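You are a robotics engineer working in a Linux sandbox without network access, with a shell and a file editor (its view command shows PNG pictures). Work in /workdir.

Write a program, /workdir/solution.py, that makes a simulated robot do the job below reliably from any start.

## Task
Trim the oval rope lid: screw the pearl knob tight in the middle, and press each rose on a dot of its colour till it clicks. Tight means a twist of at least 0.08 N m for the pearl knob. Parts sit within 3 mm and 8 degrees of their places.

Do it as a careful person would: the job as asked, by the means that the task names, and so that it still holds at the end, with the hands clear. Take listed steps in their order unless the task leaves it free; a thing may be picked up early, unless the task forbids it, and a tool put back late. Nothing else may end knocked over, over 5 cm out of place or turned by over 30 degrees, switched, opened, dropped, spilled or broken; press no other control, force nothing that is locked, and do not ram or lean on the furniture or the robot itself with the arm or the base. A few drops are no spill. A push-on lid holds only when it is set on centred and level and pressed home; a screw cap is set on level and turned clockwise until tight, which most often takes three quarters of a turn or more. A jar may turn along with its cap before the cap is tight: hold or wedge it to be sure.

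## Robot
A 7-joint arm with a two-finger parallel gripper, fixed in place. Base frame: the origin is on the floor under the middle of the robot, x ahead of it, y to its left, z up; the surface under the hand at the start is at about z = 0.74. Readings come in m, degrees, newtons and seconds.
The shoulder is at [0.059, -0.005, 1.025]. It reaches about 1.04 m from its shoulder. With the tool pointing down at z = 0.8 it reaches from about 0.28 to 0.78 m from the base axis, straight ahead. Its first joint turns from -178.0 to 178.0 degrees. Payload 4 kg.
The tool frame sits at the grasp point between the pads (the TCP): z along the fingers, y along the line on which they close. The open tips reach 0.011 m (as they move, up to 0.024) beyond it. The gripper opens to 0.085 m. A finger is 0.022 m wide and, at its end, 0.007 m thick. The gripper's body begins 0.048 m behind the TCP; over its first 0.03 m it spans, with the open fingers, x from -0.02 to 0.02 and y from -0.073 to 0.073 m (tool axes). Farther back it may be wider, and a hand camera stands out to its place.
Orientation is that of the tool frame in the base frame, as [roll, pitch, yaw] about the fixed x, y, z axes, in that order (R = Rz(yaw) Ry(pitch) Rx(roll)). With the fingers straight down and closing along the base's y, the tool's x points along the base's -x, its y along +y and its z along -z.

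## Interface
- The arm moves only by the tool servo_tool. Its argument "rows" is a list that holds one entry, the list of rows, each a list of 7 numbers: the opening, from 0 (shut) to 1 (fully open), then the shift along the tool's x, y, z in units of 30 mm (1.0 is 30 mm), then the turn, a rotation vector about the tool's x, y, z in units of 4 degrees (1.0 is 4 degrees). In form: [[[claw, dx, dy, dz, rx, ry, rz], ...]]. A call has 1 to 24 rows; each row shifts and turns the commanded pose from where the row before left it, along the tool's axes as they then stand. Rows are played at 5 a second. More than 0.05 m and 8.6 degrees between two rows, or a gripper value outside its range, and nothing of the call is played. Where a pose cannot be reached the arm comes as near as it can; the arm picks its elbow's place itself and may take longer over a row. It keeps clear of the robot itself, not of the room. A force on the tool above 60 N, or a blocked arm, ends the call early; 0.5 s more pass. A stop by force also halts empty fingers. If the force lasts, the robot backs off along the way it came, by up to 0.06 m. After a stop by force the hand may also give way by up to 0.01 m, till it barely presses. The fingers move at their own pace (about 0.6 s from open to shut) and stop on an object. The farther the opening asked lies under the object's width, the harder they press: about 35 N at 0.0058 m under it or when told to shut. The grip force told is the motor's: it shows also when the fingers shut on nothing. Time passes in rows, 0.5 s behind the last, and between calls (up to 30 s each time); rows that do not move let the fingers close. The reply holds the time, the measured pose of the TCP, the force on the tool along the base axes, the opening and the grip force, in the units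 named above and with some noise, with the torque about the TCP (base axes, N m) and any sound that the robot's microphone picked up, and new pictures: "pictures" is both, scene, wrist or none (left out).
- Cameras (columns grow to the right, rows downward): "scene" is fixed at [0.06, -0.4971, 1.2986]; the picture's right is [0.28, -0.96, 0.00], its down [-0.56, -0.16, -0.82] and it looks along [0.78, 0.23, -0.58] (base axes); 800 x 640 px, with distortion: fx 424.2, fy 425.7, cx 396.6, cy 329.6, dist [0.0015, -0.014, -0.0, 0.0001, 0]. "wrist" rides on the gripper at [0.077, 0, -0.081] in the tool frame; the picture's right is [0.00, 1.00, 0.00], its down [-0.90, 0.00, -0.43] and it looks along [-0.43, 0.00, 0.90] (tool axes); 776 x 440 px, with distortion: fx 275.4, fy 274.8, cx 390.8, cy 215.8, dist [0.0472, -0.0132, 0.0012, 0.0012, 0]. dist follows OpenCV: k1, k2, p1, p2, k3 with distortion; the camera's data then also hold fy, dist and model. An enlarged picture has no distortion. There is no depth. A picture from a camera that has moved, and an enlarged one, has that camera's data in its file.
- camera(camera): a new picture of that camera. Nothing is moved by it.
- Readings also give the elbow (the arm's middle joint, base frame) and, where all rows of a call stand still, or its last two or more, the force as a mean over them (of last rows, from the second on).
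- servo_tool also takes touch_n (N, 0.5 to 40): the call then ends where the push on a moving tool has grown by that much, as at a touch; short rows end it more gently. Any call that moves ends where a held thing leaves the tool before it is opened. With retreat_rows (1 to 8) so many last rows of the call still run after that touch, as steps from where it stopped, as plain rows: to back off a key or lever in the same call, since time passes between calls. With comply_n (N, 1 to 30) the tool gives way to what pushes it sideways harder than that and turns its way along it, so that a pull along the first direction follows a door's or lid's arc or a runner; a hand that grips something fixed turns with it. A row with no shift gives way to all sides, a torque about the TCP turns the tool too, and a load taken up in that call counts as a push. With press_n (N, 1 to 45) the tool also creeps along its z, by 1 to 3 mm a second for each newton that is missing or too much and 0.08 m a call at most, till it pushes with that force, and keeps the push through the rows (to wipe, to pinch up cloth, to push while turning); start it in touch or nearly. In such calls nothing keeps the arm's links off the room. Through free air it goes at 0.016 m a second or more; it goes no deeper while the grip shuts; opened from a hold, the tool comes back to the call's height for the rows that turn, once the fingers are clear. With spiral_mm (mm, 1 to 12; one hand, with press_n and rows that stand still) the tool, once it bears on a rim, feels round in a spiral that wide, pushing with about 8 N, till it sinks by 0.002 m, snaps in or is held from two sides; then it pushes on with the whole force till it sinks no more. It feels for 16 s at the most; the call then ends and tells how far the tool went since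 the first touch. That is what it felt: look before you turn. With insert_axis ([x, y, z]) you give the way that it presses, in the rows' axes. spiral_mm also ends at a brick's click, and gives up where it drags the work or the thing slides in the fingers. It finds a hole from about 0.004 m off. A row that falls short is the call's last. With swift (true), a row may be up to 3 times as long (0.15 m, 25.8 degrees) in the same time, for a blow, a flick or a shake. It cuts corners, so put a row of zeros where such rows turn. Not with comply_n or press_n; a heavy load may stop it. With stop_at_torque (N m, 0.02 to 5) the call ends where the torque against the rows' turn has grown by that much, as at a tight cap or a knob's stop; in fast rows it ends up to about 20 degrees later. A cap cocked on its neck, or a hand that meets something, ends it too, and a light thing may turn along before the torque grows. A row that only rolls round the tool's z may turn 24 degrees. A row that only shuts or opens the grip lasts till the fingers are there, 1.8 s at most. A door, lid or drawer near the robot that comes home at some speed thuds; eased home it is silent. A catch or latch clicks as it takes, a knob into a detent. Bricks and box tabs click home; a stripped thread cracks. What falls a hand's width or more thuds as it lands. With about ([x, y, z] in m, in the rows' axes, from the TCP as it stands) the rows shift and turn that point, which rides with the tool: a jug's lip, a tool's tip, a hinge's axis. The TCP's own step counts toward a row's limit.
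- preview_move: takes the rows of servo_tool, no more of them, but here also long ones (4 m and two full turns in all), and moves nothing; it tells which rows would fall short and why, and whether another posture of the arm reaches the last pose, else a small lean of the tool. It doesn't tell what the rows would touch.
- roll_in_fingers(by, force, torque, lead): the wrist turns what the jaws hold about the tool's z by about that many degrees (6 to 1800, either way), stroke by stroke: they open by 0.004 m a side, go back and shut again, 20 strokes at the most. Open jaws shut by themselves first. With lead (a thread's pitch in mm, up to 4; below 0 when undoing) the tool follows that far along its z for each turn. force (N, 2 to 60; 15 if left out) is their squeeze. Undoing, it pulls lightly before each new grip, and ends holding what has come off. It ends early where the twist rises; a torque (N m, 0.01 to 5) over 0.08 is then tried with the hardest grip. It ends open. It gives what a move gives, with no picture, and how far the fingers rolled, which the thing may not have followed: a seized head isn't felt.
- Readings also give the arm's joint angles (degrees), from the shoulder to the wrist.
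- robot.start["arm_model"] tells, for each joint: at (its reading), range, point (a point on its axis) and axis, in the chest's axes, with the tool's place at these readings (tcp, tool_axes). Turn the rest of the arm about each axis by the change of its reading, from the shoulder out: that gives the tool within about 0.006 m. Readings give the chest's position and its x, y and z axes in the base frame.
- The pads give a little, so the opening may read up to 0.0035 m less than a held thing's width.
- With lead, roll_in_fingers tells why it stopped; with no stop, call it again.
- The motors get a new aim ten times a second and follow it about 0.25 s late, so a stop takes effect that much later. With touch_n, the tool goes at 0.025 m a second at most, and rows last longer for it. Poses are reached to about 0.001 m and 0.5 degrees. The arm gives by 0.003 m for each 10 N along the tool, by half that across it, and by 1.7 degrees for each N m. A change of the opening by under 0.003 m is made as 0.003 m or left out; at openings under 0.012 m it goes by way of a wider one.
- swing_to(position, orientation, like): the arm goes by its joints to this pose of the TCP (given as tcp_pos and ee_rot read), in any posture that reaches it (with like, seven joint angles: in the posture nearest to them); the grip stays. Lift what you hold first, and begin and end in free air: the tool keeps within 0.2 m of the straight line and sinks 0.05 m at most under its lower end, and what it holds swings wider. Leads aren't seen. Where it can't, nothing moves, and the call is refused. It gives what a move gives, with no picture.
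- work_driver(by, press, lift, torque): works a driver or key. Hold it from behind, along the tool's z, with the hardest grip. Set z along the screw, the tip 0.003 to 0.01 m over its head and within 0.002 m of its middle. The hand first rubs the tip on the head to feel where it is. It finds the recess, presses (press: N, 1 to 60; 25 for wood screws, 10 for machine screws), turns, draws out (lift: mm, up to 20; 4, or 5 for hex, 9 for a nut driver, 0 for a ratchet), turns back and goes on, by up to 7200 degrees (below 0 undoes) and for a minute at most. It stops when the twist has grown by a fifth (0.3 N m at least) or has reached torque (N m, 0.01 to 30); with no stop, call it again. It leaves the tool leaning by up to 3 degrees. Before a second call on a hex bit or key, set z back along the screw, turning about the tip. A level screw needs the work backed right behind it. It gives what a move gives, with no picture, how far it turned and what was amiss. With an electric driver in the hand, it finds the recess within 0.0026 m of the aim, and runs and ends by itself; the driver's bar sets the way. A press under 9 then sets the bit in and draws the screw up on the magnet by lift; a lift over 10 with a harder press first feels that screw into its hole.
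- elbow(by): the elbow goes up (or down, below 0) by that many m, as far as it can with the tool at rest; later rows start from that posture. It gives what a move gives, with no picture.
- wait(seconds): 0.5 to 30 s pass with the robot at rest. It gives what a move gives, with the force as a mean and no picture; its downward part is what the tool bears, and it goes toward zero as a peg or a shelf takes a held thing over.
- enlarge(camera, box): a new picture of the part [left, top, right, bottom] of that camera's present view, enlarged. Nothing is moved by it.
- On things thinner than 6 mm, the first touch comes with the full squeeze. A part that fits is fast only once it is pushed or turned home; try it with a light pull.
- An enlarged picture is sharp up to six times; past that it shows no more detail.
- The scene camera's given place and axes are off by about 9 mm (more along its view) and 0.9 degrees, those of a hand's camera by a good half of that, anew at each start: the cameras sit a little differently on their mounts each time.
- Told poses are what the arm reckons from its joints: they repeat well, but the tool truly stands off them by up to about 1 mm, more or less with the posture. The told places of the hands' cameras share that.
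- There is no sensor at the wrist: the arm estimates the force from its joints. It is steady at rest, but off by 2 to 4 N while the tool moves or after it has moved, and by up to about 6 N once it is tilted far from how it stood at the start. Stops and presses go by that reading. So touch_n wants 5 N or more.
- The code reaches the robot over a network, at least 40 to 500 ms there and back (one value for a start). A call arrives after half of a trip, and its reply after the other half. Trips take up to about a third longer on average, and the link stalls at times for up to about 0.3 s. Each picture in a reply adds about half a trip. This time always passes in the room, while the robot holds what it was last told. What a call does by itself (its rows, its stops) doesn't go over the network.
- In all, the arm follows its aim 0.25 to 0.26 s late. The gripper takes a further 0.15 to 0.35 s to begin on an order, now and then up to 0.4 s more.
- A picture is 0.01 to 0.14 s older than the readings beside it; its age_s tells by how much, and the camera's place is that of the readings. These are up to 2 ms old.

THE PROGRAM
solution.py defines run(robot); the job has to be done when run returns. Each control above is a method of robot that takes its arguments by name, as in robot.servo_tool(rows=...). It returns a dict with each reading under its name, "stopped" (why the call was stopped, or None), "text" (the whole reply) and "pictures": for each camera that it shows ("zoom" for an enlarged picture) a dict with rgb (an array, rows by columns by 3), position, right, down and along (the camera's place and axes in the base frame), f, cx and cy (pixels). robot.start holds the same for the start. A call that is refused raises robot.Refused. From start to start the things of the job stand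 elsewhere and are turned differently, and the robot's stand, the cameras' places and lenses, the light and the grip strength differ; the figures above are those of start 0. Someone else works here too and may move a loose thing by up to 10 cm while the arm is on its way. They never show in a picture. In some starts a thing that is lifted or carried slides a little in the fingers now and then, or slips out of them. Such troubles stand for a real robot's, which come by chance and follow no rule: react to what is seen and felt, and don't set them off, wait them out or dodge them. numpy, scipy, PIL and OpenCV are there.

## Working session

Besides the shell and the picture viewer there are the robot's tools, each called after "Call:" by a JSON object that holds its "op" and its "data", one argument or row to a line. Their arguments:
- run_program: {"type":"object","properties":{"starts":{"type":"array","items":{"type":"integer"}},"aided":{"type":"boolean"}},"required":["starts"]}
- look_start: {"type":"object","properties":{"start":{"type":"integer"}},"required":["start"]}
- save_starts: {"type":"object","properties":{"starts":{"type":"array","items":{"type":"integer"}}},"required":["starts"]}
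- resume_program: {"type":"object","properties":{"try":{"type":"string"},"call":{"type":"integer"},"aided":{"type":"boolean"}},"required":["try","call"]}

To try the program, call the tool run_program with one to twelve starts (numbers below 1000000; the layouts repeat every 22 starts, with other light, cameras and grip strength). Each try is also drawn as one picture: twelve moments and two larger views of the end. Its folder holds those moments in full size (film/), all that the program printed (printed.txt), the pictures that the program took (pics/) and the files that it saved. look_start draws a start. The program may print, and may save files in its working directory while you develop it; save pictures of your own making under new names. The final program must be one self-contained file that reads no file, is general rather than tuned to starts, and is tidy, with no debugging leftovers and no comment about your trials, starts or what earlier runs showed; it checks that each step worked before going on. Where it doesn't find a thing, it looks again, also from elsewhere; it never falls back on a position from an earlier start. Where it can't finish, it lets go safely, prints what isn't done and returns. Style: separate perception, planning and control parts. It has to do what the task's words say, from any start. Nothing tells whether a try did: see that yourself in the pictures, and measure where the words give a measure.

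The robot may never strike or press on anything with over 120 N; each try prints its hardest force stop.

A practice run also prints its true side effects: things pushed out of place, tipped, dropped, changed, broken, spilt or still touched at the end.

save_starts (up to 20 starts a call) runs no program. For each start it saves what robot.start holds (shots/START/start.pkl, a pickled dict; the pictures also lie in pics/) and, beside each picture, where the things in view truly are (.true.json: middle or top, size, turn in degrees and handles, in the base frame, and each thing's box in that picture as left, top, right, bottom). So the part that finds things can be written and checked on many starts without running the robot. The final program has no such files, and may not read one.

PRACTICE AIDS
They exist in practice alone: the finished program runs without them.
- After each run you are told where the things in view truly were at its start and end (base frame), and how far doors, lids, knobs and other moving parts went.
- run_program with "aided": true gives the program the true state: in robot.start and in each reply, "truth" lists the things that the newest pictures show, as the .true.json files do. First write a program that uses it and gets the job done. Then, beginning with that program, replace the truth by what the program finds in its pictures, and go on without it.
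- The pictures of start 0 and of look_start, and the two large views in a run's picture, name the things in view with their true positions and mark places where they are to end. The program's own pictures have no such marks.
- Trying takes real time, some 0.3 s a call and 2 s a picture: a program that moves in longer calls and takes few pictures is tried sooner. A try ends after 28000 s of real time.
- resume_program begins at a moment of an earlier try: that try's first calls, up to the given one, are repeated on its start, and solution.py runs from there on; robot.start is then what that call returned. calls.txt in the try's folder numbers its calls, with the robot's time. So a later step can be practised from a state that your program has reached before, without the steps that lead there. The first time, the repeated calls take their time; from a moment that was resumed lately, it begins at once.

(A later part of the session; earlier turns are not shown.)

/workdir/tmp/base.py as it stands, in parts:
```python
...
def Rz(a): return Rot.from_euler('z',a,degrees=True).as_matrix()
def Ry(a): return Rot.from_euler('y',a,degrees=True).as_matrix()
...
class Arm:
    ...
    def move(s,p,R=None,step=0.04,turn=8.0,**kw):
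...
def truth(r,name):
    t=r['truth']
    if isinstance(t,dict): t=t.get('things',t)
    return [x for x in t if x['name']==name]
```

Call:
{"op": "run_program", "data": {
  "starts": [0],
  "aided": true
}}

```text
start 0: the program ran to its end; ended at 18 s after 13 calls; force stops 0; side effects: none; picture: runs/003_start0/film.png
truly, at the start (base frame, m): press rose middle [0.738, -0.008, 0.768], turned 37.0 degrees; press rose middle [0.72, -0.265, 0.768], turned -55.0 degrees; press rose middle [0.669, 0.108, 0.768], turned -177.0 degrees; press rose middle [0.583, 0.092, 0.768], turned -119.0 degrees; press rose middle [0.628, -0.018, 0.768], turned 167.0 degrees; press rose middle [0.596, -0.314, 0.768], turned 153.0 degrees; pearl knob middle [0.778, -0.359, 0.769], turned 16.0 degrees
truly, at the end (base frame, m): press rose middle [0.738, -0.008, 0.768], turned 37.0 degrees; press rose middle [0.72, -0.265, 0.768], turned -55.0 degrees; press rose middle [0.669, 0.108, 0.768], turned -177.0 degrees; press rose middle [0.583, 0.092, 0.768], turned -119.0 degrees; press rose middle [0.628, -0.018, 0.768], turned 167.0 degrees; press rose middle [0.596, -0.314, 0.768], turned 153.0 degrees; pearl knob middle [0.778, -0.359, 0.769], turned 16.0 degrees; purple work board middle [0.69, -0.2, 0.753], turned -90.0 degrees; oval rope lid middle [0.69, -0.14, 0.767], turned 0.0 degrees; leaflet middle [0.976, -0.189, 0.873], turned -90.0 degrees
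5], 'yaw': -90.0, 'tilt': 0, 'foot_top_z': [0.74, 1.005]}]
zoom [252, 73, 531, 352] (443, 776, 3) {'position': array([ 0.5818, -0.1401,  1.0124]), 'right': array([ 5.0e-04,  1.0e+00, -2.4e-03]), 'down': array([9.028e-01, 6.000e-04, 4.301e-01]), 'along': array([ 0.4301, -0.0024, -0.9028]), 'f': 440.7, 'cx': 387.2, 'cy': 226.7, 'age_s': 0.045}
move [ 0.69 -0.14  0.83] err mm [ 0.3  0.7 -0.2] deg [-0. -0.  0.] stop None F [-2.3, 0.8, 1.3] t 6.0
zoom [335, 185, 444, 293] (443, 776, 3) {'position': array([ 0.6118, -0.1396,  0.9117]), 'right': array([ 1.0e-04,  1.0e+00, -2.1e-03]), 'down': array([9.029e-01, 8.000e-04, 4.301e-01]), 'along': array([ 0.4301, -0.0019, -0.9029]), 'f': 1129.7, 'cx': 393.4, 'cy': 126.4, 'age_s': 0.035}
zoom [326, 14, 452, 139] (443, 776, 3) {'position': array([ 0.6118, -0.1396,  0.9118]), 'right': array([ 1.0e-04,  1.0e+00, -2.2e-03]), 'down': array([9.028e-01, 9.000e-04, 4.301e-01]), 'along': array([ 0.4301, -0.002 , -0.9028]), 'f': 998.7, 'cx': 394.7, 'cy': 720.0, 'age_s': 0.042}
zoom [413, 110, 529, 226] (443, 776, 3) {'position': array([ 0.6118, -0.1396,  0.9118]), 'right': array([ 1.0e-04,  1.0e+00, -2.2e-03]), 'down': array([9.029e-01, 9.000e-04, 4.301e-01]), 'along': array([ 0.4301, -0.002 , -0.9029]), 'f': 1054.3, 'cx': 84.6, 'cy': 403.5, 'age_s': 0.038}
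move [ 0.628 -0.018  0.828] err mm [ 0.3 -1.4 -1.3] deg [-0.  -0.   0.1] stop None F [-0.2, 1.6, -1.0] t 10.2
zoom [342, 180, 445, 283] (443, 776, 3) {'position': array([ 0.5507, -0.0193,  0.9091]), 'right': array([ 6.0e-04,  1.0e+00, -2.1e-03]), 'down': array([9.029e-01, 3.000e-04, 4.298e-01]), 'along': array([ 0.4298, -0.0021, -0.9029]), 'f': 1183.8, 'cx': 376.4, 'cy': 154.0, 'age_s': 0.035}
move [ 0.758 -0.359  0.839] err mm [-29.5  77.1  -1.8] deg [-0.  -0.1  0. ] stop None F [0.0, 1.1, -0.1] t 14.7
zoom [239, 249, 317, 327] (443, 776, 3) {'position': array([ 0.6505, -0.2819,  0.919 ]), 'right': array([ 2.0e-04,  1.0e+00, -2.4e-03]), 'down': array([9.024e-01, 8.000e-04, 4.309e-01]), 'along': array([ 0.4309, -0.0023, -0.9024]), 'f': 1574.0, 'cx': 1025.5, 'cy': -187.3, 'age_s': 0.035}
move [ 0.678 -0.359  0.839] err mm [ 0.7  0.6 -0.9] deg [-0.2 -0.1 -0. ] stop None F [-0.8, 0.4, -1.3] t 17.0
zoom [354, 303, 425, 374] (443, 776, 3) {'position': array([ 0.6008, -0.3588,  0.9212]), 'right': array([ 3.0e-04,  1.0e+00, -2.2e-03]), 'down': array([9.024e-01, 7.000e-04, 4.308e-01]), 'along': array([ 0.4308, -0.0022, -0.9024]), 'f': 1760.0, 'cx': 396.6, 'cy': -554.9, 'age_s': 0.025}
```

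```bash
cd /workdir; ls runs/003_start0 runs/003_start0/pics; cat runs/003_start0/calls.txt; head -c 5000 runs/003_start0/printed.txt
```

```text
runs/003_start0:
calls.txt
film
film.png
pics
printed.txt
solution.py

runs/003_start0/pics:
000_scene.json
000_scene.png
000_wrist.json
000_wrist.png
001_zoom.json
001_zoom.png
002_scene.json
002_scene.png
002_wrist.json
002_wrist.png
003_zoom.json
003_zoom.png
004_wrist.json
004_wrist.png
005_zoom.json
005_zoom.png
006_zoom.json
006_zoom.png
007_zoom.json
007_zoom.png
008_wrist.json
008_wrist.png
010_zoom.json
010_zoom.png
011_wrist.json
011_wrist.png
012_zoom.json
012_zoom.png
014_wrist.json
014_wrist.png
015_zoom.json
015_zoom.png
1 0.2 s enlarge
2 3.6 s servo_tool
3 4.4 s enlarge
4 6.0 s servo_tool
5 6.6 s enlarge
6 7.1 s enlarge
7 7.6 s enlarge
8 10.2 s servo_tool
9 10.8 s enlarge
10 14.7 s servo_tool
11 15.3 s enlarge
12 17.0 s servo_tool
13 17.6 s enlarge
[{'name': 'press rose', 'centre': [0.738, -0.008, 0.768], 'size': [0.032, 0.032, 0.027], 'yaw': 37.0, 'tilt': 0, 'foot_top_z': [0.755, 0.782]}, {'name': 'press rose', 'centre': [0.72, -0.265, 0.768], 'size': [0.032, 0.032, 0.027], 'yaw': -55.0, 'tilt': 0, 'foot_top_z': [0.755, 0.782]}, {'name': 'press rose', 'centre': [0.669, 0.108, 0.768], 'size': [0.032, 0.032, 0.027], 'yaw': -177.0, 'tilt': 0, 'foot_top_z': [0.755, 0.782]}, {'name': 'press rose', 'centre': [0.583, 0.092, 0.768], 'size': [0.032, 0.032, 0.027], 'yaw': -119.0, 'tilt': 0, 'foot_top_z': [0.755, 0.782]}, {'name': 'press rose', 'centre': [0.628, -0.018, 0.768], 'size': [0.032, 0.032, 0.027], 'yaw': 167.0, 'tilt': 0, 'foot_top_z': [0.755, 0.782]}, {'name': 'press rose', 'centre': [0.596, -0.314, 0.768], 'size': [0.032, 0.032, 0.027], 'yaw': 153.0, 'tilt': 0, 'foot_top_z': [0.755, 0.782]}, {'name': 'pearl knob',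 'centre': [0.778, -0.359, 0.769], 'size': [0.03, 0.029, 0.037], 'yaw': 16.0, 'tilt': 88, 'foot_top_z': [0.754, 0.785]}]
move [ 0.66 -0.14  0.93] err mm [-0.3 -0.2  0.9] deg [-0.  -0.1  0. ] stop None F [-0.5, 0.1, -0.2] t 3.6
t: 3.6
tcp_pos: [0.6597, -0.1402, 0.9309]
ee_rot: [180.0, 0.1, 180.0]
wrist_force: [-0.5, 0.1, -0.2]
wrist_torque: [-0.21, -0.02, -0.33]
opening: 0.0853
gripper_force: 0.2
joint angles: [-2.7, 48.3, 25.4, 56.3, -19.1, 78.9, -156.1]
elbow: [0.375, -0.021, 1.3029]
joints allow a turn about the tool's z of: [20.0, -360.0]
chest position: [-0.0002, 0.0, 1.0248]
chest axes: [[1.0, 0.0, 0.0], [0.0, 1.0, 0.0], [0.0, 0.0, 1.0]]
[{'name': 'press rose', 'centre': [0.738, -0.008, 0.768], 'size': [0.032, 0.032, 0.027], 'yaw': 37.0, 'tilt': 0, 'foot_top_z': [0.755, 0.782]}, {'name': 'press rose', 'centre': [0.72, -0.265, 0.768], 'size': [0.032, 0.032, 0.027], 'yaw': -55.0, 'tilt': 0, 'foot_top_z': [0.755, 0.782]}, {'name': 'press rose', 'centre': [0.669, 0.108, 0.768], 'size': [0.032, 0.032, 0.027], 'yaw': -177.0, 'tilt': 0, 'foot_top_z': [0.755, 0.782]}, {'name': 'press rose', 'centre': [0.583, 0.092, 0.768], 'size': [0.032, 0.032, 0.027], 'yaw': -119.0, 'tilt': 0, 'foot_top_z': [0.755, 0.782]}, {'name': 'press rose', 'centre': [0.628, -0.018, 0.768], 'size': [0.032, 0.032, 0.027], 'yaw': 167.0, 'tilt': 0, 'foot_top_z': [0.755, 0.782]}, {'name': 'press rose', 'centre': [0.596, -0.314, 0.768], 'size': [0.032, 0.032, 0.027], 'yaw': 153.0, 'tilt': 0, 'foot_top_z': [0.755, 0.782]}, {'name': 'pearl knob', 'centre': [0.778, -0.359, 0.769], 'size': [0.03, 0.029, 0.037], 'yaw': 16.0, 'tilt': 88, 'foot_top_z': [0.754, 0.785]}, {'name': 'oval rope lid', 'centre': [0.69, -0.14, 0.767], 'size': [0.23, 0.15, 0.025], 'yaw': 0.0, 'tilt': 0, 'foot_top_z': [0.755, 0.78]}, {'name':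 'purple work board', 'centre': [0.69, -0.2, 0.753], 'size': [0.88, 0.32, 0.026], 'yaw': -90.0, 'tilt': 0, 'foot_top_z': [0.74, 0.766]}, {'name': 'leaflet', 'centre': [0.976, -0.189, 0.873], 'size': [0.42, 0.193, 0.265], 'yaw': -90.0, 'tilt': 0, 'foot_top_z': [0.74, 1.005]}]
zoom [252, 73, 531, 352] (443, 776, 3) {'position': array([ 0.5818, -0.1401,  1.0124]), 'right': array([ 5.0e-04,  1.0e+00, -2.4e-03]), 'down': array([9.028e-01, 6.000e-04, 4.301e-01]), 'along': array([ 0.4301, -0.0024, -0.9028]), 'f': 440.7, 'cx': 387.2, 'cy': 226.7, 'age_s': 0.045}
move [ 0.69 -0.14  0.83] err mm [ 0.3  0.7 -0.2] deg [-0. -0.  0.] stop None F [-2.3, 0.8, 1.3] t 6.0
zoom [335, 185, 444, 293] (443, 776, 3) {'position': array([ 0.6118, -0.1396,  0.9117]), 'right': array([ 1.0e-04,  1.0e+00, -2.1e-03]), 'down': array([9.029e-01, 8.000e-04, 4.301e-01]), 'along': array([ 0.4301, -0.0019, -0.9029]), 'f': 1129.7, 'cx': 393.4, 'cy': 126.4, 'age_s': 0.035}
zoom [326, 14, 452, 139] (443, 776, 3) {'position': array([ 0.6118, -0.1396,  0.9118]), 'right': array([ 1.0e-04,  1.0e+00, -2.2e-03]), 'down': array([9.028e-01, 9.000e-04, 4.301e-01]), 'along': array([ 0.4301, -0.002 , -0.9028]), 'f': 998.7, 'cx': 394.7, 'cy': 720.0, 'age_s': 0.042}
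zoom [413, 110, 529, 226] (443, 776, 3) {'position': array([ 0.6118, -0.1396,  0.9118]), 'right': array([ 1.0e-04,  1.0e+00, -2.2e-03]), 'down': array([9.029e-01, 9.000e-04, 4.301e-01]), 'along': array([ 0.4301, -0.002 , -0.9029]), 'f': 1054.3, 'cx': 84.6, 'cy': 403.5, 'age_s': 0.038}
move [ 0.628 -0.018  0.828] err mm [ 0.3 -1.4 -1.3] deg [-0.  -0.   0.1] stop None F [-0.2, 1.6, -1.0] t 10.2
zoom [342, 180, 445, 283] (443, 776, 3) {'position': array([ 0.5507, -0.0193,  0.9091]), 'right': array([ 6.0e-04,  1.0e+00, -2.1e-03]), 'down': array([9.029e-01, 3.000e-04, 4.298e-01]), 'along': array([ 0.4298, -0.0021, -0.9029]), 'f': 1183.8, 'cx': 376.4, 'cy': 154.0, 'age_s': 0.035}
move [ 0.758 -0.359  0.839] err mm [-29.5  77.1  -1.8] deg [-0.  -0.1  0. ] stop None F [0.0, 1.1, -0.1] t 14.7
zoom [239, 249, 317, 327] (443, 776, 3) {'position': array([ 0.6505, -0.2819,  0.919 ]), 'right': array([ 2.0e-04,  1.0e+00, -2.4e-03]), 'down': array([9.024e-01, 8.000e-04, 4.309e-01]), 'along': array([ 0.4309, -0.0023, -0.9024]), 'f': 1574.0, 'cx': 1025.5, 'cy': -187.3, 'age_s'
```

View /workdir/runs/003_start0/film.png

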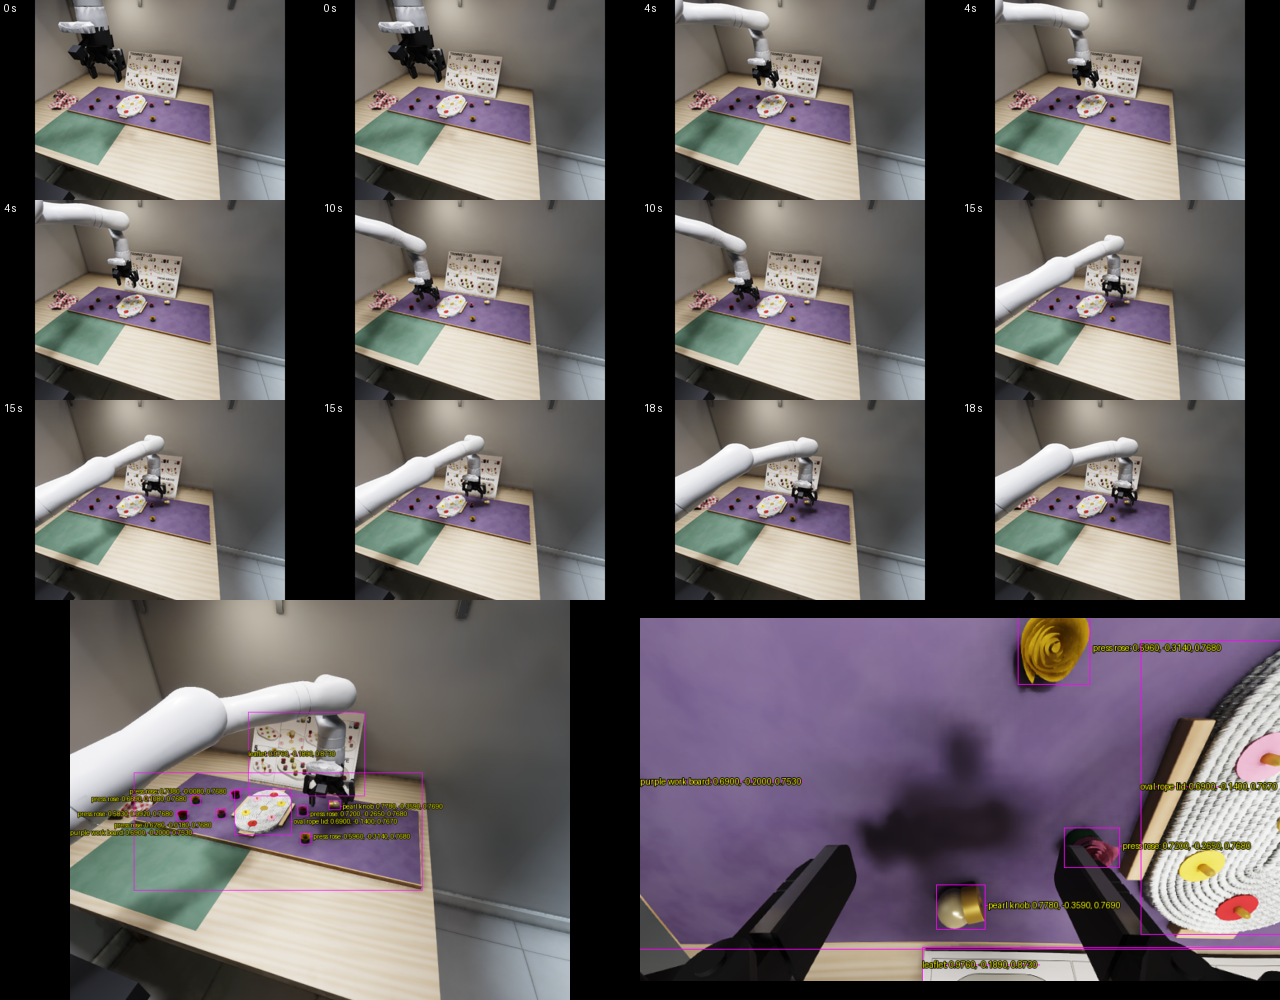

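```bash
cd /workdir; cat > tmp/mont.py <<'E'
import sys,cv2,numpy as np
out,cols,w=sys.argv[1],int(sys.argv[2]),int(sys.argv[3])
ims=[]
for f in sys.argv[4:]:
    im=cv2.imread(f); im=cv2.resize(im,(w,int(im.shape[0]*w/im.shape[1])),interpolation=cv2.INTER_AREA if w<im.shape[1] else cv2.INTER_CUBIC)
    cv2.putText(im,'/'.join(f.split('/')[-3:]).replace('/pics','').replace('.png',''),(4,14),0,0.45,(0,255,255),1); ims.append(im)
rows=[]
for i in range(0,len(ims),cols):
    r=ims[i:i+cols]; h=max(x.shape[0] for x in r)
    r=[np.pad(x,((0,h-x.shape[0]),(0,0),(0,0))) for x in r]+[np.zeros((h,w,3),np.uint8)]*(cols-len(r))
    rows.append(np.hstack(r))
cv2.imwrite(out,np.vstack(rows))
E
cd runs/003_start0/pics; python3 /workdir/tmp/mont.py /workdir/tmp/m.png 2 776 003_zoom.png 004_wrist.png 005_zoom.png 006_zoom.png 007_zoom.png 010_zoom.png 012_zoom.png 015_zoom.png
```

```text
(no output)
```

View /workdir/tmp/m.png

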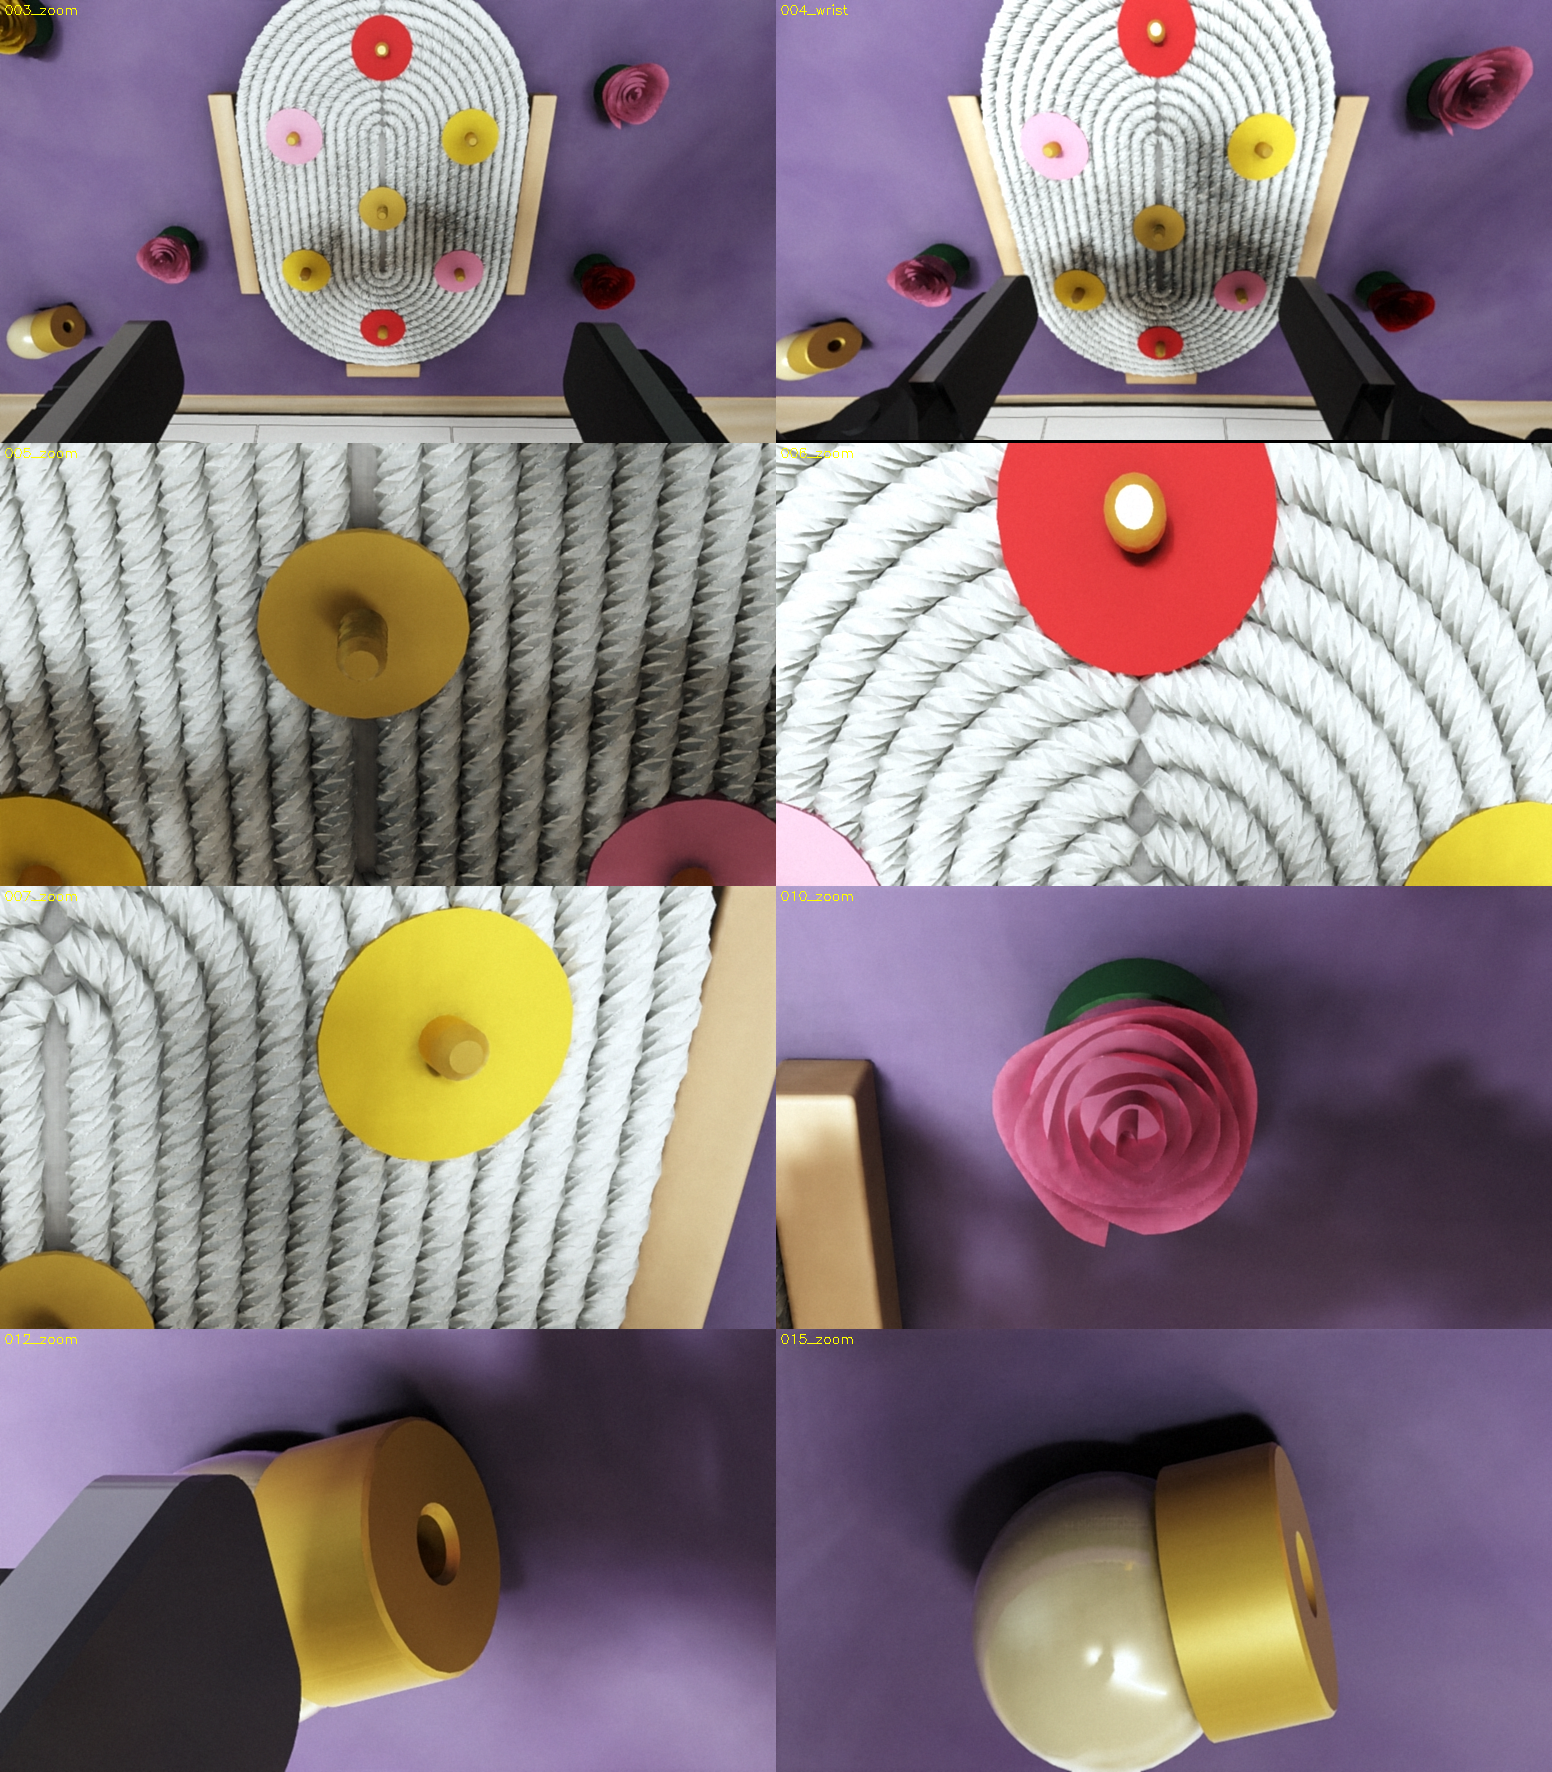

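View /workdir/runs/003_start0/pics/001_zoom.png

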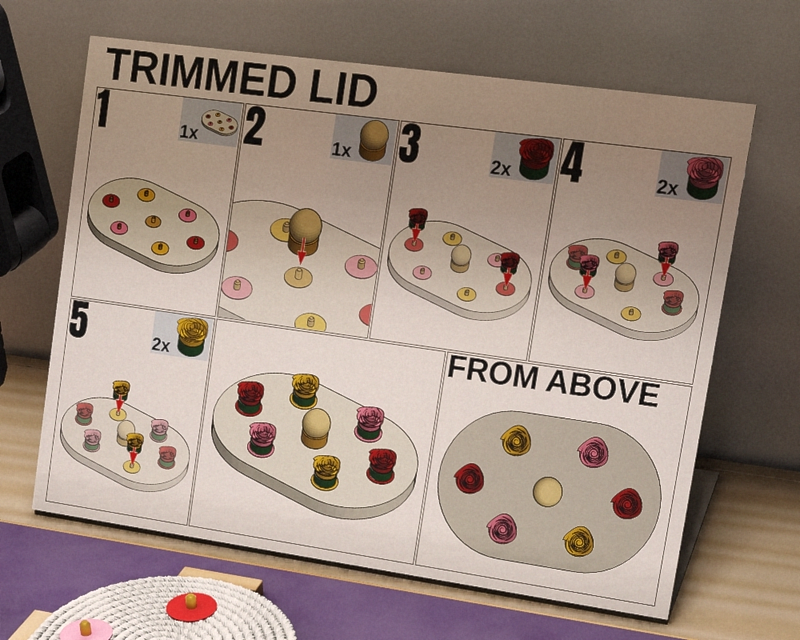

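```bash
cd /workdir; cat > tmp/g1.py <<'E'
import json,numpy as np,cv2
def load(p):
    c=json.load(open(p+'.json')); 
    for k in ['position','right','down','along']: c[k]=np.array(c[k])
    c['rgb']=cv2.imread(p+'.png')[...,::-1].copy(); return c
def ray(c,u):
    K=np.array([[c['f'],0,c['cx']],[0,c.get('fy',c['f']),c['cy']],[0,0,1]])
    x=cv2.undistortPoints(np.array(u,float).reshape(-1,1,2),K,np.array(c.get('dist',[0]*5),float))[0,0]
    d=c['along']+x[0]*c['right']+x[1]*c['down']; return d/np.linalg.norm(d)
def tri(obs):
    A=0;b=0
    for c,u in obs:
        d=ray(c,u); M=np.eye(3)-np.outer(d,d); A=A+M; b=b+M@c['position']
    return np.linalg.solve(A,b)
def onz(c,u,z):
    d=ray(c,u); return c['position']+d*(z-c['position'][2])/d[2]
if __name__=='__main__':
    a=load('runs/003_start0/pics/003_zoom'); b=load('runs/003_start0/pics/004_wrist')
    for n,ua,ub in [('c',(383,209),(383,228)),('pn',(295,137),(279,146)),('yn',(471,137),(486,147)),('yf',(306,270.5),(304,290)),('pf',(459,270.5),(464,290)),('rf',(383,327.5),(384,342))]:
        print(n,tri([(a,ua),(b,ub)]).round(4),onz(a,ua,0.772).round(4))
    print(onz(a,(382,48),0.772),onz(a,(352,48),0.772),onz(a,(412,48),0.772))
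    print(onz(a,(359,209),0.772),onz(a,(407,209),0.772))
E
python3 tmp/g1.py
```

```text
c [ 0.6747 -0.1431  0.7952] [ 0.6847 -0.1432  0.772 ]
pn [ 0.6367 -0.1873  0.7918] [ 0.6416 -0.1915  0.772 ]
yn [ 0.6378 -0.0975  0.7879] [ 0.6416 -0.0946  0.772 ]
yf [ 0.7167 -0.1883  0.7896] [ 0.7271 -0.1923  0.772 ]
pf [ 0.7161 -0.0988  0.7904] [ 0.7271 -0.0952  0.772 ]
rf [ 0.7589 -0.1436  0.7886] [ 0.772  -0.1436  0.772 ]
[ 0.59608701 -0.14332327  0.772     ] [ 0.59608158 -0.15851849  0.772     ] [ 0.59609244 -0.12813267  0.772     ]
[ 0.68471275 -0.15745556  0.772     ] [ 0.68469774 -0.12899561  0.772     ]
```

```bash
cd /workdir; cat >> tmp/base.py <<'E'
class Kin:
    def __init__(s,start):
        m=start['arm_model']; s.q0=np.radians(m['at']); s.lim=np.array(m['range'])
        s.pt=np.array(m['point'])+np.array(start['chest position']); s.ax=np.array(m['axis']); s.ax/=np.linalg.norm(s.ax,axis=1)[:,None]
        s.tcp=np.array(m['tcp'])+np.array(start['chest position']); s.R=np.array(m['tool_axes']).T
    def fk(s,q):
        R=np.eye(3);t=np.zeros(3);P=[];A=[]
        for i in range(7):
            P.append(R@s.pt[i]+t);A.append(R@s.ax[i])
            Ri=Rot.from_rotvec(s.ax[i]*(q[i]-s.q0[i])).as_matrix()
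            t=R@(s.pt[i]-Ri@s.pt[i])+t; R=R@Ri
        return R@s.tcp+t,R@s.R,np.array(P),np.array(A)
    def ik(s,p,R,q=None):
        if q is None: q=np.radians([-np.degrees(np.arctan2(p[1],p[0]))*np.sign(-s.ax[0][2]),40,0,70,0,70,0])
        q=q.copy()
        for it in range(60):
            pc,Rc,P,A=s.fk(q)
            e=np.r_[p-pc,0.3*Rot.from_matrix(R@Rc.T).as_rotvec()]
            if np.linalg.norm(e)<2e-4: return np.degrees(q)
            J=np.vstack([np.cross(A,pc-P).T,0.3*A.T]); J[:,2]=0
            d=J.T@np.linalg.solve(J@J.T+1e-4*np.eye(6),e); q+=d*min(1,0.4/np.abs(d).max())
        return None
def rpy(R): return [float(v) for v in Rot.from_matrix(R).as_euler('xyz',degrees=True)]
OUT=np.diag([1.,-1,-1])
def tool(yaw,lean=0): return Rz(yaw)@Ry(-lean)@OUT
E
python3 - <<'E'
import sys; sys.path.insert(0,'/workdir/tmp')
from base import *
for st in [0,3]:
    d=pickle.load(open(f'/workdir/shots/{st}/start.pkl','rb')); k=Kin(d)
    p,R,P,A=k.fk(np.zeros(7)); print(p.round(4),R.round(3),P.round(4),A.round(3))
    for p,R in [([0.6,0,0.95],tool(0)),([0.6,0.2,0.95],tool(0)),([0.77,-0.14,0.79],tool(0)),([0.77,-0.14,0.83],tool(0)),([0.77,-0.14,0.83],tool(0,10)),([0.812,-0.452,0.77],tool(-30,35)),([0.6,0,0.78],tool(0,-25)),([0.6,0,0.78],tool(0,65))]:
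        q=k.ik(np.array(p),R); print(p,None if q is None else q.round(1))
E
```

```text
[5.9900e-02 1.3000e-03 2.0695e+00] [[-1.  0.  0.]
 [-0. -1. -0.]
 [ 0. -0.  1.]] [[ 5.9800e-02  0.0000e+00  8.9640e-01]
 [ 5.9800e-02 -5.4000e-03  1.0248e+00]
 [ 5.9800e-02 -1.1800e-02  1.2352e+00]
 [ 5.9800e-02 -5.4000e-03  1.4456e+00]
 [ 5.9800e-02  1.0000e-03  1.6540e+00]
 [ 5.9800e-02  1.2000e-03  1.7600e+00]
 [ 5.9800e-02  1.3000e-03  1.9275e+00]] [[ 0.  0.  1.]
 [-0.  1.  0.]
 [ 0.  0. -1.]
 [-0.  1. -0.]
 [ 0. -0. -1.]
 [-0.  1. -0.]
 [-0.  0. -1.]]
[0.6, 0, 0.95] [-0.1 35.6  0.  74.4 -0.  70.   0.1]
[0.6, 0.2, 0.95] [ 20.2  40.5   0.   65.2  -0.   74.3 -20.2]
[0.77, -0.14, 0.79] [-11.3  77.1   0.   16.4  -0.   86.5  11.3]
[0.77, -0.14, 0.83] [-11.3  77.    0.    9.4  -0.   93.6  11.3]
[0.77, -0.14, 0.83] [-12.2  61.6   0.   45.1  -2.3  63.6  13. ]
[0.812, -0.452, 0.77] [-31.4  74.8   0.   35.9  -1.4  34.2   2.3]
[0.6, 0, 0.78] [-0.1 66.5  0.  48.4  0.  90.1  0.1]
[0.6, 0, 0.78] [-3.000e-01  6.530e+01  0.000e+00  1.376e+02  3.000e-01 -8.800e+01
  1.000e-01]
[6.0000e-02 1.4000e-03 2.0696e+00] [[-1. -0.  0.]
 [ 0. -1.  0.]
 [ 0.  0.  1.]] [[ 5.9900e-02  1.0000e-04  8.9660e-01]
 [ 5.9900e-02 -5.3000e-03  1.0250e+00]
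 [ 5.9900e-02 -1.1600e-02  1.2354e+00]
 [ 5.9900e-02 -5.2000e-03  1.4457e+00]
 [ 5.9900e-02  1.1000e-03  1.6541e+00]
 [ 6.0000e-02  1.3000e-03  1.7601e+00]
 [ 6.0000e-02  1.5000e-03  1.9275e+00]] [[ 0.  0.  1.]
 [ 0.  1.  0.]
 [-0.  0. -1.]
 [ 0.  1. -0.]
 [-0. -0. -1.]
 [ 0.  1. -0.]
 [-0. -0. -1.]]
[0.6, 0, 0.95] [-0.1 35.6  0.  74.5 -0.  70.   0.1]
[0.6, 0.2, 0.95] [ 20.2  40.5   0.   65.2  -0.   74.3 -20.2]
[0.77, -0.14, 0.79] [-11.3  77.    0.   16.6  -0.   86.4  11.3]
[0.77, -0.14, 0.83] [-11.3  76.9   0.    9.6  -0.   93.5  11.3]
[0.77, -0.14, 0.83] [-12.2  61.6   0.   45.1  -2.3  63.5  13. ]
[0.812, -0.452, 0.77] [-31.4  74.8   0.   36.   -1.4  34.2   2.3]
[0.6, 0, 0.78] [-0.1 66.5  0.  48.4  0.  90.1  0.1]
[0.6, 0, 0.78] [-3.000e-01  6.540e+01  0.000e+00  1.376e+02  3.000e-01 -8.800e+01
  1.000e-01]
```

```bash
cd /workdir; cat tmp/base.py > solution.py; cat >> solution.py <<'E'
def run(robot):
    a=Arm(robot); k=Kin(robot.start); log=[]
    p=np.array([0.60,0,1.0]); R=tool(0,20)
    q=k.ik(p,R)
    a.r=robot.swing_to(position=list(p),orientation=rpy(R),like=list(q))
    print(a.r['text'])
    def shot(p,R):
        r=a.move(p,R,pictures='wrist'); log.append(r); return r
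    r=shot(p,R)
    shot([0.62,-0.25,1.0],tool(0,20)); r2=shot([0.62,0.2,1.0],tool(0,20))
    L=np.array([t for x in log for t in truth(x,'oval rope lid')][0]['centre']); L[2]=0
    shot(L+[0,0,0.93],tool(0,10))
    shot(L+[0,0,0.88],tool(80,0))
    shot(L+[0.02,0,0.85],tool(0,0))
    shot(L+[0,0,0.88],tool(-80,0))
    shot(L+[0,0,0.86],tool(0,35))
    print(a.r['text'])
    # zero rows: does the aim drift
    for i in range(3):
        r=robot.servo_tool(rows=[[[1,0,0,0,0,0,0]]]); print(r['tcp_pos'],r['ee_rot'],r['t'])
    for i in range(4):
        r=robot.servo_tool(rows=[[[1,0,0.01,0,0,0,0]]]); print(r['tcp_pos'],r['ee_rot'],r['t'])
    r=robot.servo_tool(rows=[[[1,0,1,0,0,0,0]]]); print(r['tcp_pos'],r['ee_rot'],r['t'])
    for i in range(3):
        r=robot.wait(seconds=0.5); print(r['tcp_pos'],r['ee_rot'],r['t'])
    print(robot.preview_move(rows=[[[1,0,0,10,0,0,0],[1,20,0,0,0,0,0]]]))
    pickle.dump(log,open('log.pkl','wb'))
E
```

```text
(no output)
```

Call:
{"op": "run_program", "data": {
  "starts": [0,3,5],
  "aided": true
}}

```text
start 0: the program ran to its end; ended at 44 s after 21 calls; force stops 0; side effects: none; picture: runs/004_start0/film.png
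truly, at the start (base frame, m): press rose middle [0.738, -0.008, 0.768], turned 37.0 degrees; press rose middle [0.72, -0.265, 0.768], turned -55.0 degrees; press rose middle [0.669, 0.108, 0.768], turned -177.0 degrees; press rose middle [0.583, 0.092, 0.768], turned -119.0 degrees; press rose middle [0.628, -0.018, 0.768], turned 167.0 degrees; press rose middle [0.596, -0.314, 0.768], turned 153.0 degrees; pearl knob middle [0.778, -0.359, 0.769], turned 16.0 degrees
truly, at the end (base frame, m): press rose middle [0.738, -0.008, 0.768], turned 37.0 degrees; press rose middle [0.72, -0.265, 0.768], turned -55.0 degrees; press rose middle [0.669, 0.108, 0.768], turned -177.0 degrees; press rose middle [0.583, 0.092, 0.768], turned -119.0 degrees; press rose middle [0.628, -0.018, 0.768], turned 167.0 degrees; press rose middle [0.596, -0.314, 0.768], turned 153.0 degrees; pearl knob middle [0.778, -0.359, 0.769], turned 16.0 degrees; oval rope lid middle [0.69, -0.14, 0.767], turned 0.0 degrees; purple work board middle [0.69, -0.2, 0.753], turned -90.0 degrees; leaflet middle [0.976, -0.189, 0.873], turned -90.0 degrees
ool's z of: [260.0, -220.0]
chest position: [-0.0002, 0.0, 1.0248]
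chest axes: [[1.0, 0.0, 0.0], [0.0, 1.0, 0.0], [0.0, 0.0, 1.0]]
[0.6902, -0.1404, 0.8598] [179.8, -34.7, 0.1] 32.0
[0.6903, -0.1404, 0.8599] [179.8, -34.7, 0.1] 33.0
[0.6903, -0.1403, 0.8599] [179.8, -34.7, 0.1] 34.1
[0.6902, -0.1403, 0.8599] [179.8, -34.7, 0.1] 35.2
[0.6902, -0.1404, 0.8599] [179.8, -34.7, 0.1] 36.2
[0.6896, -0.1416, 0.8597] [179.9, -34.7, 0.0] 37.3
[0.6897, -0.1415, 0.8597] [179.8, -34.7, 0.1] 38.4
[0.6904, -0.1717, 0.8596] [179.9, -34.7, 0.1] 39.6
[0.6904, -0.1715, 0.8599] [179.8, -34.7, 0.1] 41.0
[0.6904, -0.1715, 0.8599] [179.8, -34.7, 0.1] 42.3
[0.6904, -0.1714, 0.8599] [179.8, -34.7, 0.1] 43.7
{'stopped': None, 'text': 'would fall short: row 2 (row 2: joint 4 at its end (1 is at the shoulder); short by 0.497 m and 0.0 degrees; no clear posture reaches the last pose from here)', 'would fall short': 'row 2 (row 2: joint 4 at its end (1 is at the shoulder); short by 0.497 m and 0.0 degrees; no clear posture reaches the last pose from here)', 'truth': [{'name': 'press rose', 'centre': [0.738, -0.008, 0.768], 'size': [0.032, 0.032, 0.027], 'yaw': 37.0, 'tilt': 0, 'foot_top_z': [0.755, 0.782]}, {'name': 'press rose', 'centre': [0.72, -0.265, 0.768], 'size': [0.032, 0.032, 0.027], 'yaw': -55.0, 'tilt': 0, 'foot_top_z': [0.755, 0.782]}, {'name': 'press rose', 'centre': [0.669, 0.108, 0.768], 'size': [0.032, 0.032, 0.027], 'yaw': -177.0, 'tilt': 0, 'foot_top_z': [0.755, 0.782]}, {'name': 'press rose', 'centre': [0.583, 0.092, 0.768], 'size': [0.032, 0.032, 0.027], 'yaw': -119.0, 'tilt': 0, 'foot_top_z': [0.755, 0.782]}, {'name': 'press rose', 'centre': [0.628, -0.018, 0.768], 'size': [0.032, 0.032, 0.027], 'yaw': 167.0, 'tilt': 0, 'foot_top_z': [0.755, 0.782]}, {'name': 'press rose', 'centre': [0.596, -0.314, 0.768], 'size': [0.032, 0.032, 0.027], 'yaw': 153.0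, 'tilt': 0, 'foot_top_z': [0.755, 0.782]}, {'name': 'pearl knob', 'centre': [0.778, -0.359, 0.769], 'size': [0.03, 0.029, 0.037], 'yaw': 16.0, 'tilt': 88, 'foot_top_z': [0.754, 0.785]}, {'name': 'oval rope lid', 'centre': [0.69, -0.14, 0.767], 'size': [0.23, 0.15, 0.025], 'yaw': 0.0, 'tilt': 0, 'foot_top_z': [0.755, 0.78]}, {'name': 'purple work board', 'centre': [0.69, -0.2, 0.753], 'size': [0.88, 0.32, 0.026], 'yaw': -90.0, 'tilt': 0, 'foot_top_z': [0.74, 0.766]}, {'name': 'leaflet', 'centre': [0.976, -0.189, 0.873], 'size': [0.42, 0.193, 0.265], 'yaw': -90.0, 'tilt': 0, 'foot_top_z': [0.74, 1.005]}], 'pictures': {}}

start 3: the program ran to its end; ended at 38 s after 21 calls; force stops 0; side effects: none; picture: runs/004_start3/film.png
truly, at the start (base frame, m): press rose middle [0.721, 0.02, 0.768], turned -40.0 degrees; press rose middle [0.661, -0.252, 0.768], turned -165.0 degrees; press rose middle [0.585, 0.046, 0.768], turned 26.0 degrees; press rose middle [0.675, 0.206, 0.768], turned 101.0 degrees; press rose middle [0.715, -0.249, 0.768], turned -75.0 degrees; press rose middle [0.751, -0.476, 0.768], turned 6.0 degrees; pearl knob middle [0.704, -0.314, 0.769], turned -77.0 degrees; oval rope lid middle [0.69, -0.09, 0.767], turned 0.0 degrees; purple work board middle [0.69, -0.15, 0.753], turned -90.0 degrees
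truly, at the end (base frame, m): press rose middle [0.721, 0.02, 0.768], turned -40.0 degrees; press rose middle [0.661, -0.252, 0.768], turned -165.0 degrees; press rose middle [0.585, 0.046, 0.768], turned 26.0 degrees; press rose middle [0.675, 0.206, 0.768], turned 101.0 degrees; press rose middle [0.715, -0.249, 0.768], turned -75.0 degrees; press rose middle [0.751, -0.476, 0.768], turned 6.0 degrees; pearl knob middle [0.704, -0.314, 0.769], turned -77.0 degrees; oval rope lid middle [0.69, -0.09, 0.767], turned 0.0 degrees; purple work board middle [0.69, -0.15, 0.753], turned -90.0 degrees; leaflet middle [0.972, -0.15, 0.873], turned -88.0 degrees
 the tool's z of: [260.0, -230.0]
chest position: [-0.0001, 0.0001, 1.025]
chest axes: [[1.0, 0.0, 0.0], [0.0, 1.0, 0.0], [0.0, 0.0, 1.0]]
[0.6905, -0.0899, 0.8599] [180.0, -34.9, 0.2] 27.9
[0.6905, -0.0899, 0.8599] [180.0, -34.9, 0.2] 28.7
[0.6905, -0.0899, 0.8599] [180.0, -34.9, 0.2] 29.6
[0.6905, -0.0899, 0.8599] [180.0, -34.9, 0.2] 30.4
[0.6909, -0.0911, 0.8599] [180.0, -34.9, 0.2] 31.2
[0.6909, -0.0909, 0.8597] [180.0, -34.9, 0.2] 32.1
[0.6909, -0.0909, 0.8598] [180.0, -34.9, 0.2] 33.0
[0.6907, -0.1212, 0.8603] [-180.0, -34.9, 0.3] 33.8
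[0.6906, -0.1215, 0.86] [180.0, -34.9, 0.2] 35.0
[0.6906, -0.1215, 0.86] [180.0, -34.9, 0.2] 36.1
[0.6905, -0.1215, 0.86] [180.0, -34.9, 0.2] 37.3
{'stopped': None, 'text': 'would fall short: row 2 (row 2: joint 4 at its end (1 is at the shoulder); short by 0.482 m and 0.0 degrees; no clear posture reaches the last pose from here)', 'would fall short': 'row 2 (row 2: joint 4 at its end (1 is at the shoulder); short by 0.482 m and 0.0 degrees; no clear posture reaches the last pose from here)', 'truth': [{'name': 'press rose', 'centre': [0.721, 0.02, 0.768], 'size': [0.032, 0.032, 0.027], 'yaw': -40.0, 'tilt': 0, 'foot_top_z': [0.755, 0.782]}, {'name': 'press rose', 'centre': [0.661, -0.252, 0.768], 'size': [0.032, 0.032, 0.027], 'yaw': -165.0, 'tilt': 0, 'foot_top_z': [0.755, 0.782]}, {'name': 'press rose', 'centre': [0.585, 0.046, 0.768], 'size': [0.032, 0.032, 0.027], 'yaw': 26.0, 'tilt': 0, 'foot_top_z': [0.755, 0.782]}, {'name': 'press rose', 'centre': [0.675, 0.206, 0.768], 'size': [0.032, 0.032, 0.027], 'yaw': 101.0, 'tilt': 0, 'foot_top_z': [0.755, 0.782]}, {'name': 'press rose', 'centre': [0.715, -0.249, 0.768], 'size': [0.032, 0.032, 0.027], 'yaw': -75.0, 'tilt': 0, 'foot_top_z': [0.755, 0.782]}, {'name': 'press rose', 'centre': [0.751, -0.476, 0.768], 'size': [0.032, 0.032, 0.027], 'yaw': 6.0, 'tilt': 0, 'foot_top_z': [0.755, 0.782]}, {'name': 'pearl knob', 'centre': [0.704, -0.314, 0.769], 'size': [0.03, 0.029, 0.037], 'yaw': -77.0, 'tilt': 88, 'foot_top_z': [0.754, 0.785]}, {'name': 'oval rope lid', 'centre': [0.69, -0.09, 0.767], 'size': [0.23, 0.15, 0.025], 'yaw': 0.0, 'tilt': 0, 'foot_top_z': [0.755, 0.78]}, {'name': 'purple work board', 'centre': [0.69, -0.15, 0.753], 'size': [0.88, 0.32, 0.026], 'yaw': -90.0, 'tilt': 0, 'foot_top_z': [0.74, 0.766]}, {'name':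 'leaflet', 'centre': [0.972, -0.15, 0.873], 'size': [0.42, 0.193, 0.265], 'yaw': -88.0, 'tilt': 0, 'foot_top_z': [0.74, 1.005]}], 'pictures': {}}

start 5: the program ran to its end; ended at 39 s after 21 calls; force stops 0; side effects: none; picture: runs/004_start5/film.png
truly, at the start (base frame, m): press rose middle [0.712, -0.033, 0.768], turned -32.0 degrees; press rose middle [0.831, -0.073, 0.768], turned -18.0 degrees; press rose middle [0.658, 0.398, 0.768], turned 25.0 degrees; press rose middle [0.575, 0.24, 0.768], turned 112.0 degrees; press rose middle [0.636, 0.222, 0.768], turned 42.0 degrees; press rose middle [0.596, -0.08, 0.768], turned -128.0 degrees; pearl knob middle [0.78, -0.111, 0.769], turned 103.0 degrees
truly, at the end (base frame, m): press rose middle [0.712, -0.033, 0.768], turned -32.0 degrees; press rose middle [0.831, -0.073, 0.768], turned -18.0 degrees; press rose middle [0.658, 0.398, 0.768], turned 25.0 degrees; press rose middle [0.575, 0.24, 0.768], turned 112.0 degrees; press rose middle [0.636, 0.222, 0.768], turned 42.0 degrees; press rose middle [0.596, -0.08, 0.768], turned -128.0 degrees; pearl knob middle [0.78, -0.111, 0.769], turned 103.0 degrees; oval rope lid middle [0.69, 0.11, 0.767], turned 0.0 degrees; purple work board middle [0.69, 0.05, 0.753], turned -90.0 degrees; leaflet middle [0.973, 0.03, 0.873], turned -92.0 degrees
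ow a turn about the tool's z of: [230.0, -260.0]
chest position: [-0.0, -0.0, 1.0248]
chest axes: [[1.0, 0.0, 0.0], [0.0, 1.0, 0.0], [0.0, 0.0, 1.0]]
[0.6907, 0.1088, 0.8597] [179.8, -34.8, 0.0] 28.6
[0.6907, 0.1088, 0.8597] [179.8, -34.8, 0.0] 29.5
[0.6908, 0.1088, 0.8598] [179.8, -34.8, 0.0] 30.4
[0.6907, 0.1088, 0.8598] [179.8, -34.8, 0.0] 31.3
[0.6898, 0.108, 0.8597] [179.8, -34.8, 0.0] 32.2
[0.6899, 0.1082, 0.8598] [179.8, -34.8, 0.0] 33.1
[0.6899, 0.1082, 0.8598] [179.8, -34.8, 0.0] 34.0
[0.6906, 0.0772, 0.8602] [179.8, -34.8, 0.0] 35.0
[0.6905, 0.0775, 0.8601] [179.8, -34.8, 0.0] 36.3
[0.6905, 0.0775, 0.8601] [179.8, -34.8, 0.0] 37.5
[0.6905, 0.0775, 0.8601] [179.8, -34.8, 0.0] 38.7
{'stopped': None, 'text': 'would fall short: row 2 (row 2: joint 4 at its end (1 is at the shoulder); short by 0.476 m and 0.0 degrees; no clear posture reaches the last pose from here)', 'would fall short': 'row 2 (row 2: joint 4 at its end (1 is at the shoulder); short by 0.476 m and 0.0 degrees; no clear posture reaches the last pose from here)', 'truth': [{'name': 'press rose', 'centre': [0.712, -0.033, 0.768], 'size': [0.032, 0.032, 0.027], 'yaw': -32.0, 'tilt': 0, 'foot_top_z': [0.755, 0.782]}, {'name': 'press rose', 'centre': [0.831, -0.073, 0.768], 'size': [0.032, 0.032, 0.027], 'yaw': -18.0, 'tilt': 0, 'foot_top_z': [0.755, 0.782]}, {'name': 'press rose', 'centre': [0.658, 0.398, 0.768], 'size': [0.032, 0.032, 0.027], 'yaw': 25.0, 'tilt': 0, 'foot_top_z': [0.755, 0.782]}, {'name': 'press rose', 'centre': [0.575, 0.24, 0.768], 'size': [0.032, 0.032, 0.027], 'yaw': 112.0, 'tilt': 0, 'foot_top_z': [0.755, 0.782]}, {'name': 'press rose', 'centre': [0.636, 0.222, 0.768], 'size': [0.032, 0.032, 0.027], 'yaw': 42.0, 'tilt': 0, 'foot_top_z': [0.755, 0.782]}, {'name': 'press rose', 'centre':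 [0.596, -0.08, 0.768], 'size': [0.032, 0.032, 0.027], 'yaw': -128.0, 'tilt': 0, 'foot_top_z': [0.755, 0.782]}, {'name': 'pearl knob', 'centre': [0.78, -0.111, 0.769], 'size': [0.03, 0.029, 0.037], 'yaw': 103.0, 'tilt': 88, 'foot_top_z': [0.754, 0.785]}, {'name': 'oval rope lid', 'centre': [0.69, 0.11, 0.767], 'size': [0.23, 0.15, 0.025], 'yaw': 0.0, 'tilt': 0, 'foot_top_z': [0.755, 0.78]}, {'name': 'purple work board', 'centre': [0.69, 0.05, 0.753], 'size': [0.88, 0.32, 0.026], 'yaw': -90.0, 'tilt': 0, 'foot_top_z': [0.74, 0.766]}, {'name': 'leaflet', 'centre': [0.973, 0.03, 0.873], 'size': [0.42, 0.193, 0.265], 'yaw': -92.0, 'tilt': 0, 'foot_top_z': [0.74, 1.005]}], 'pictures': {}}
```

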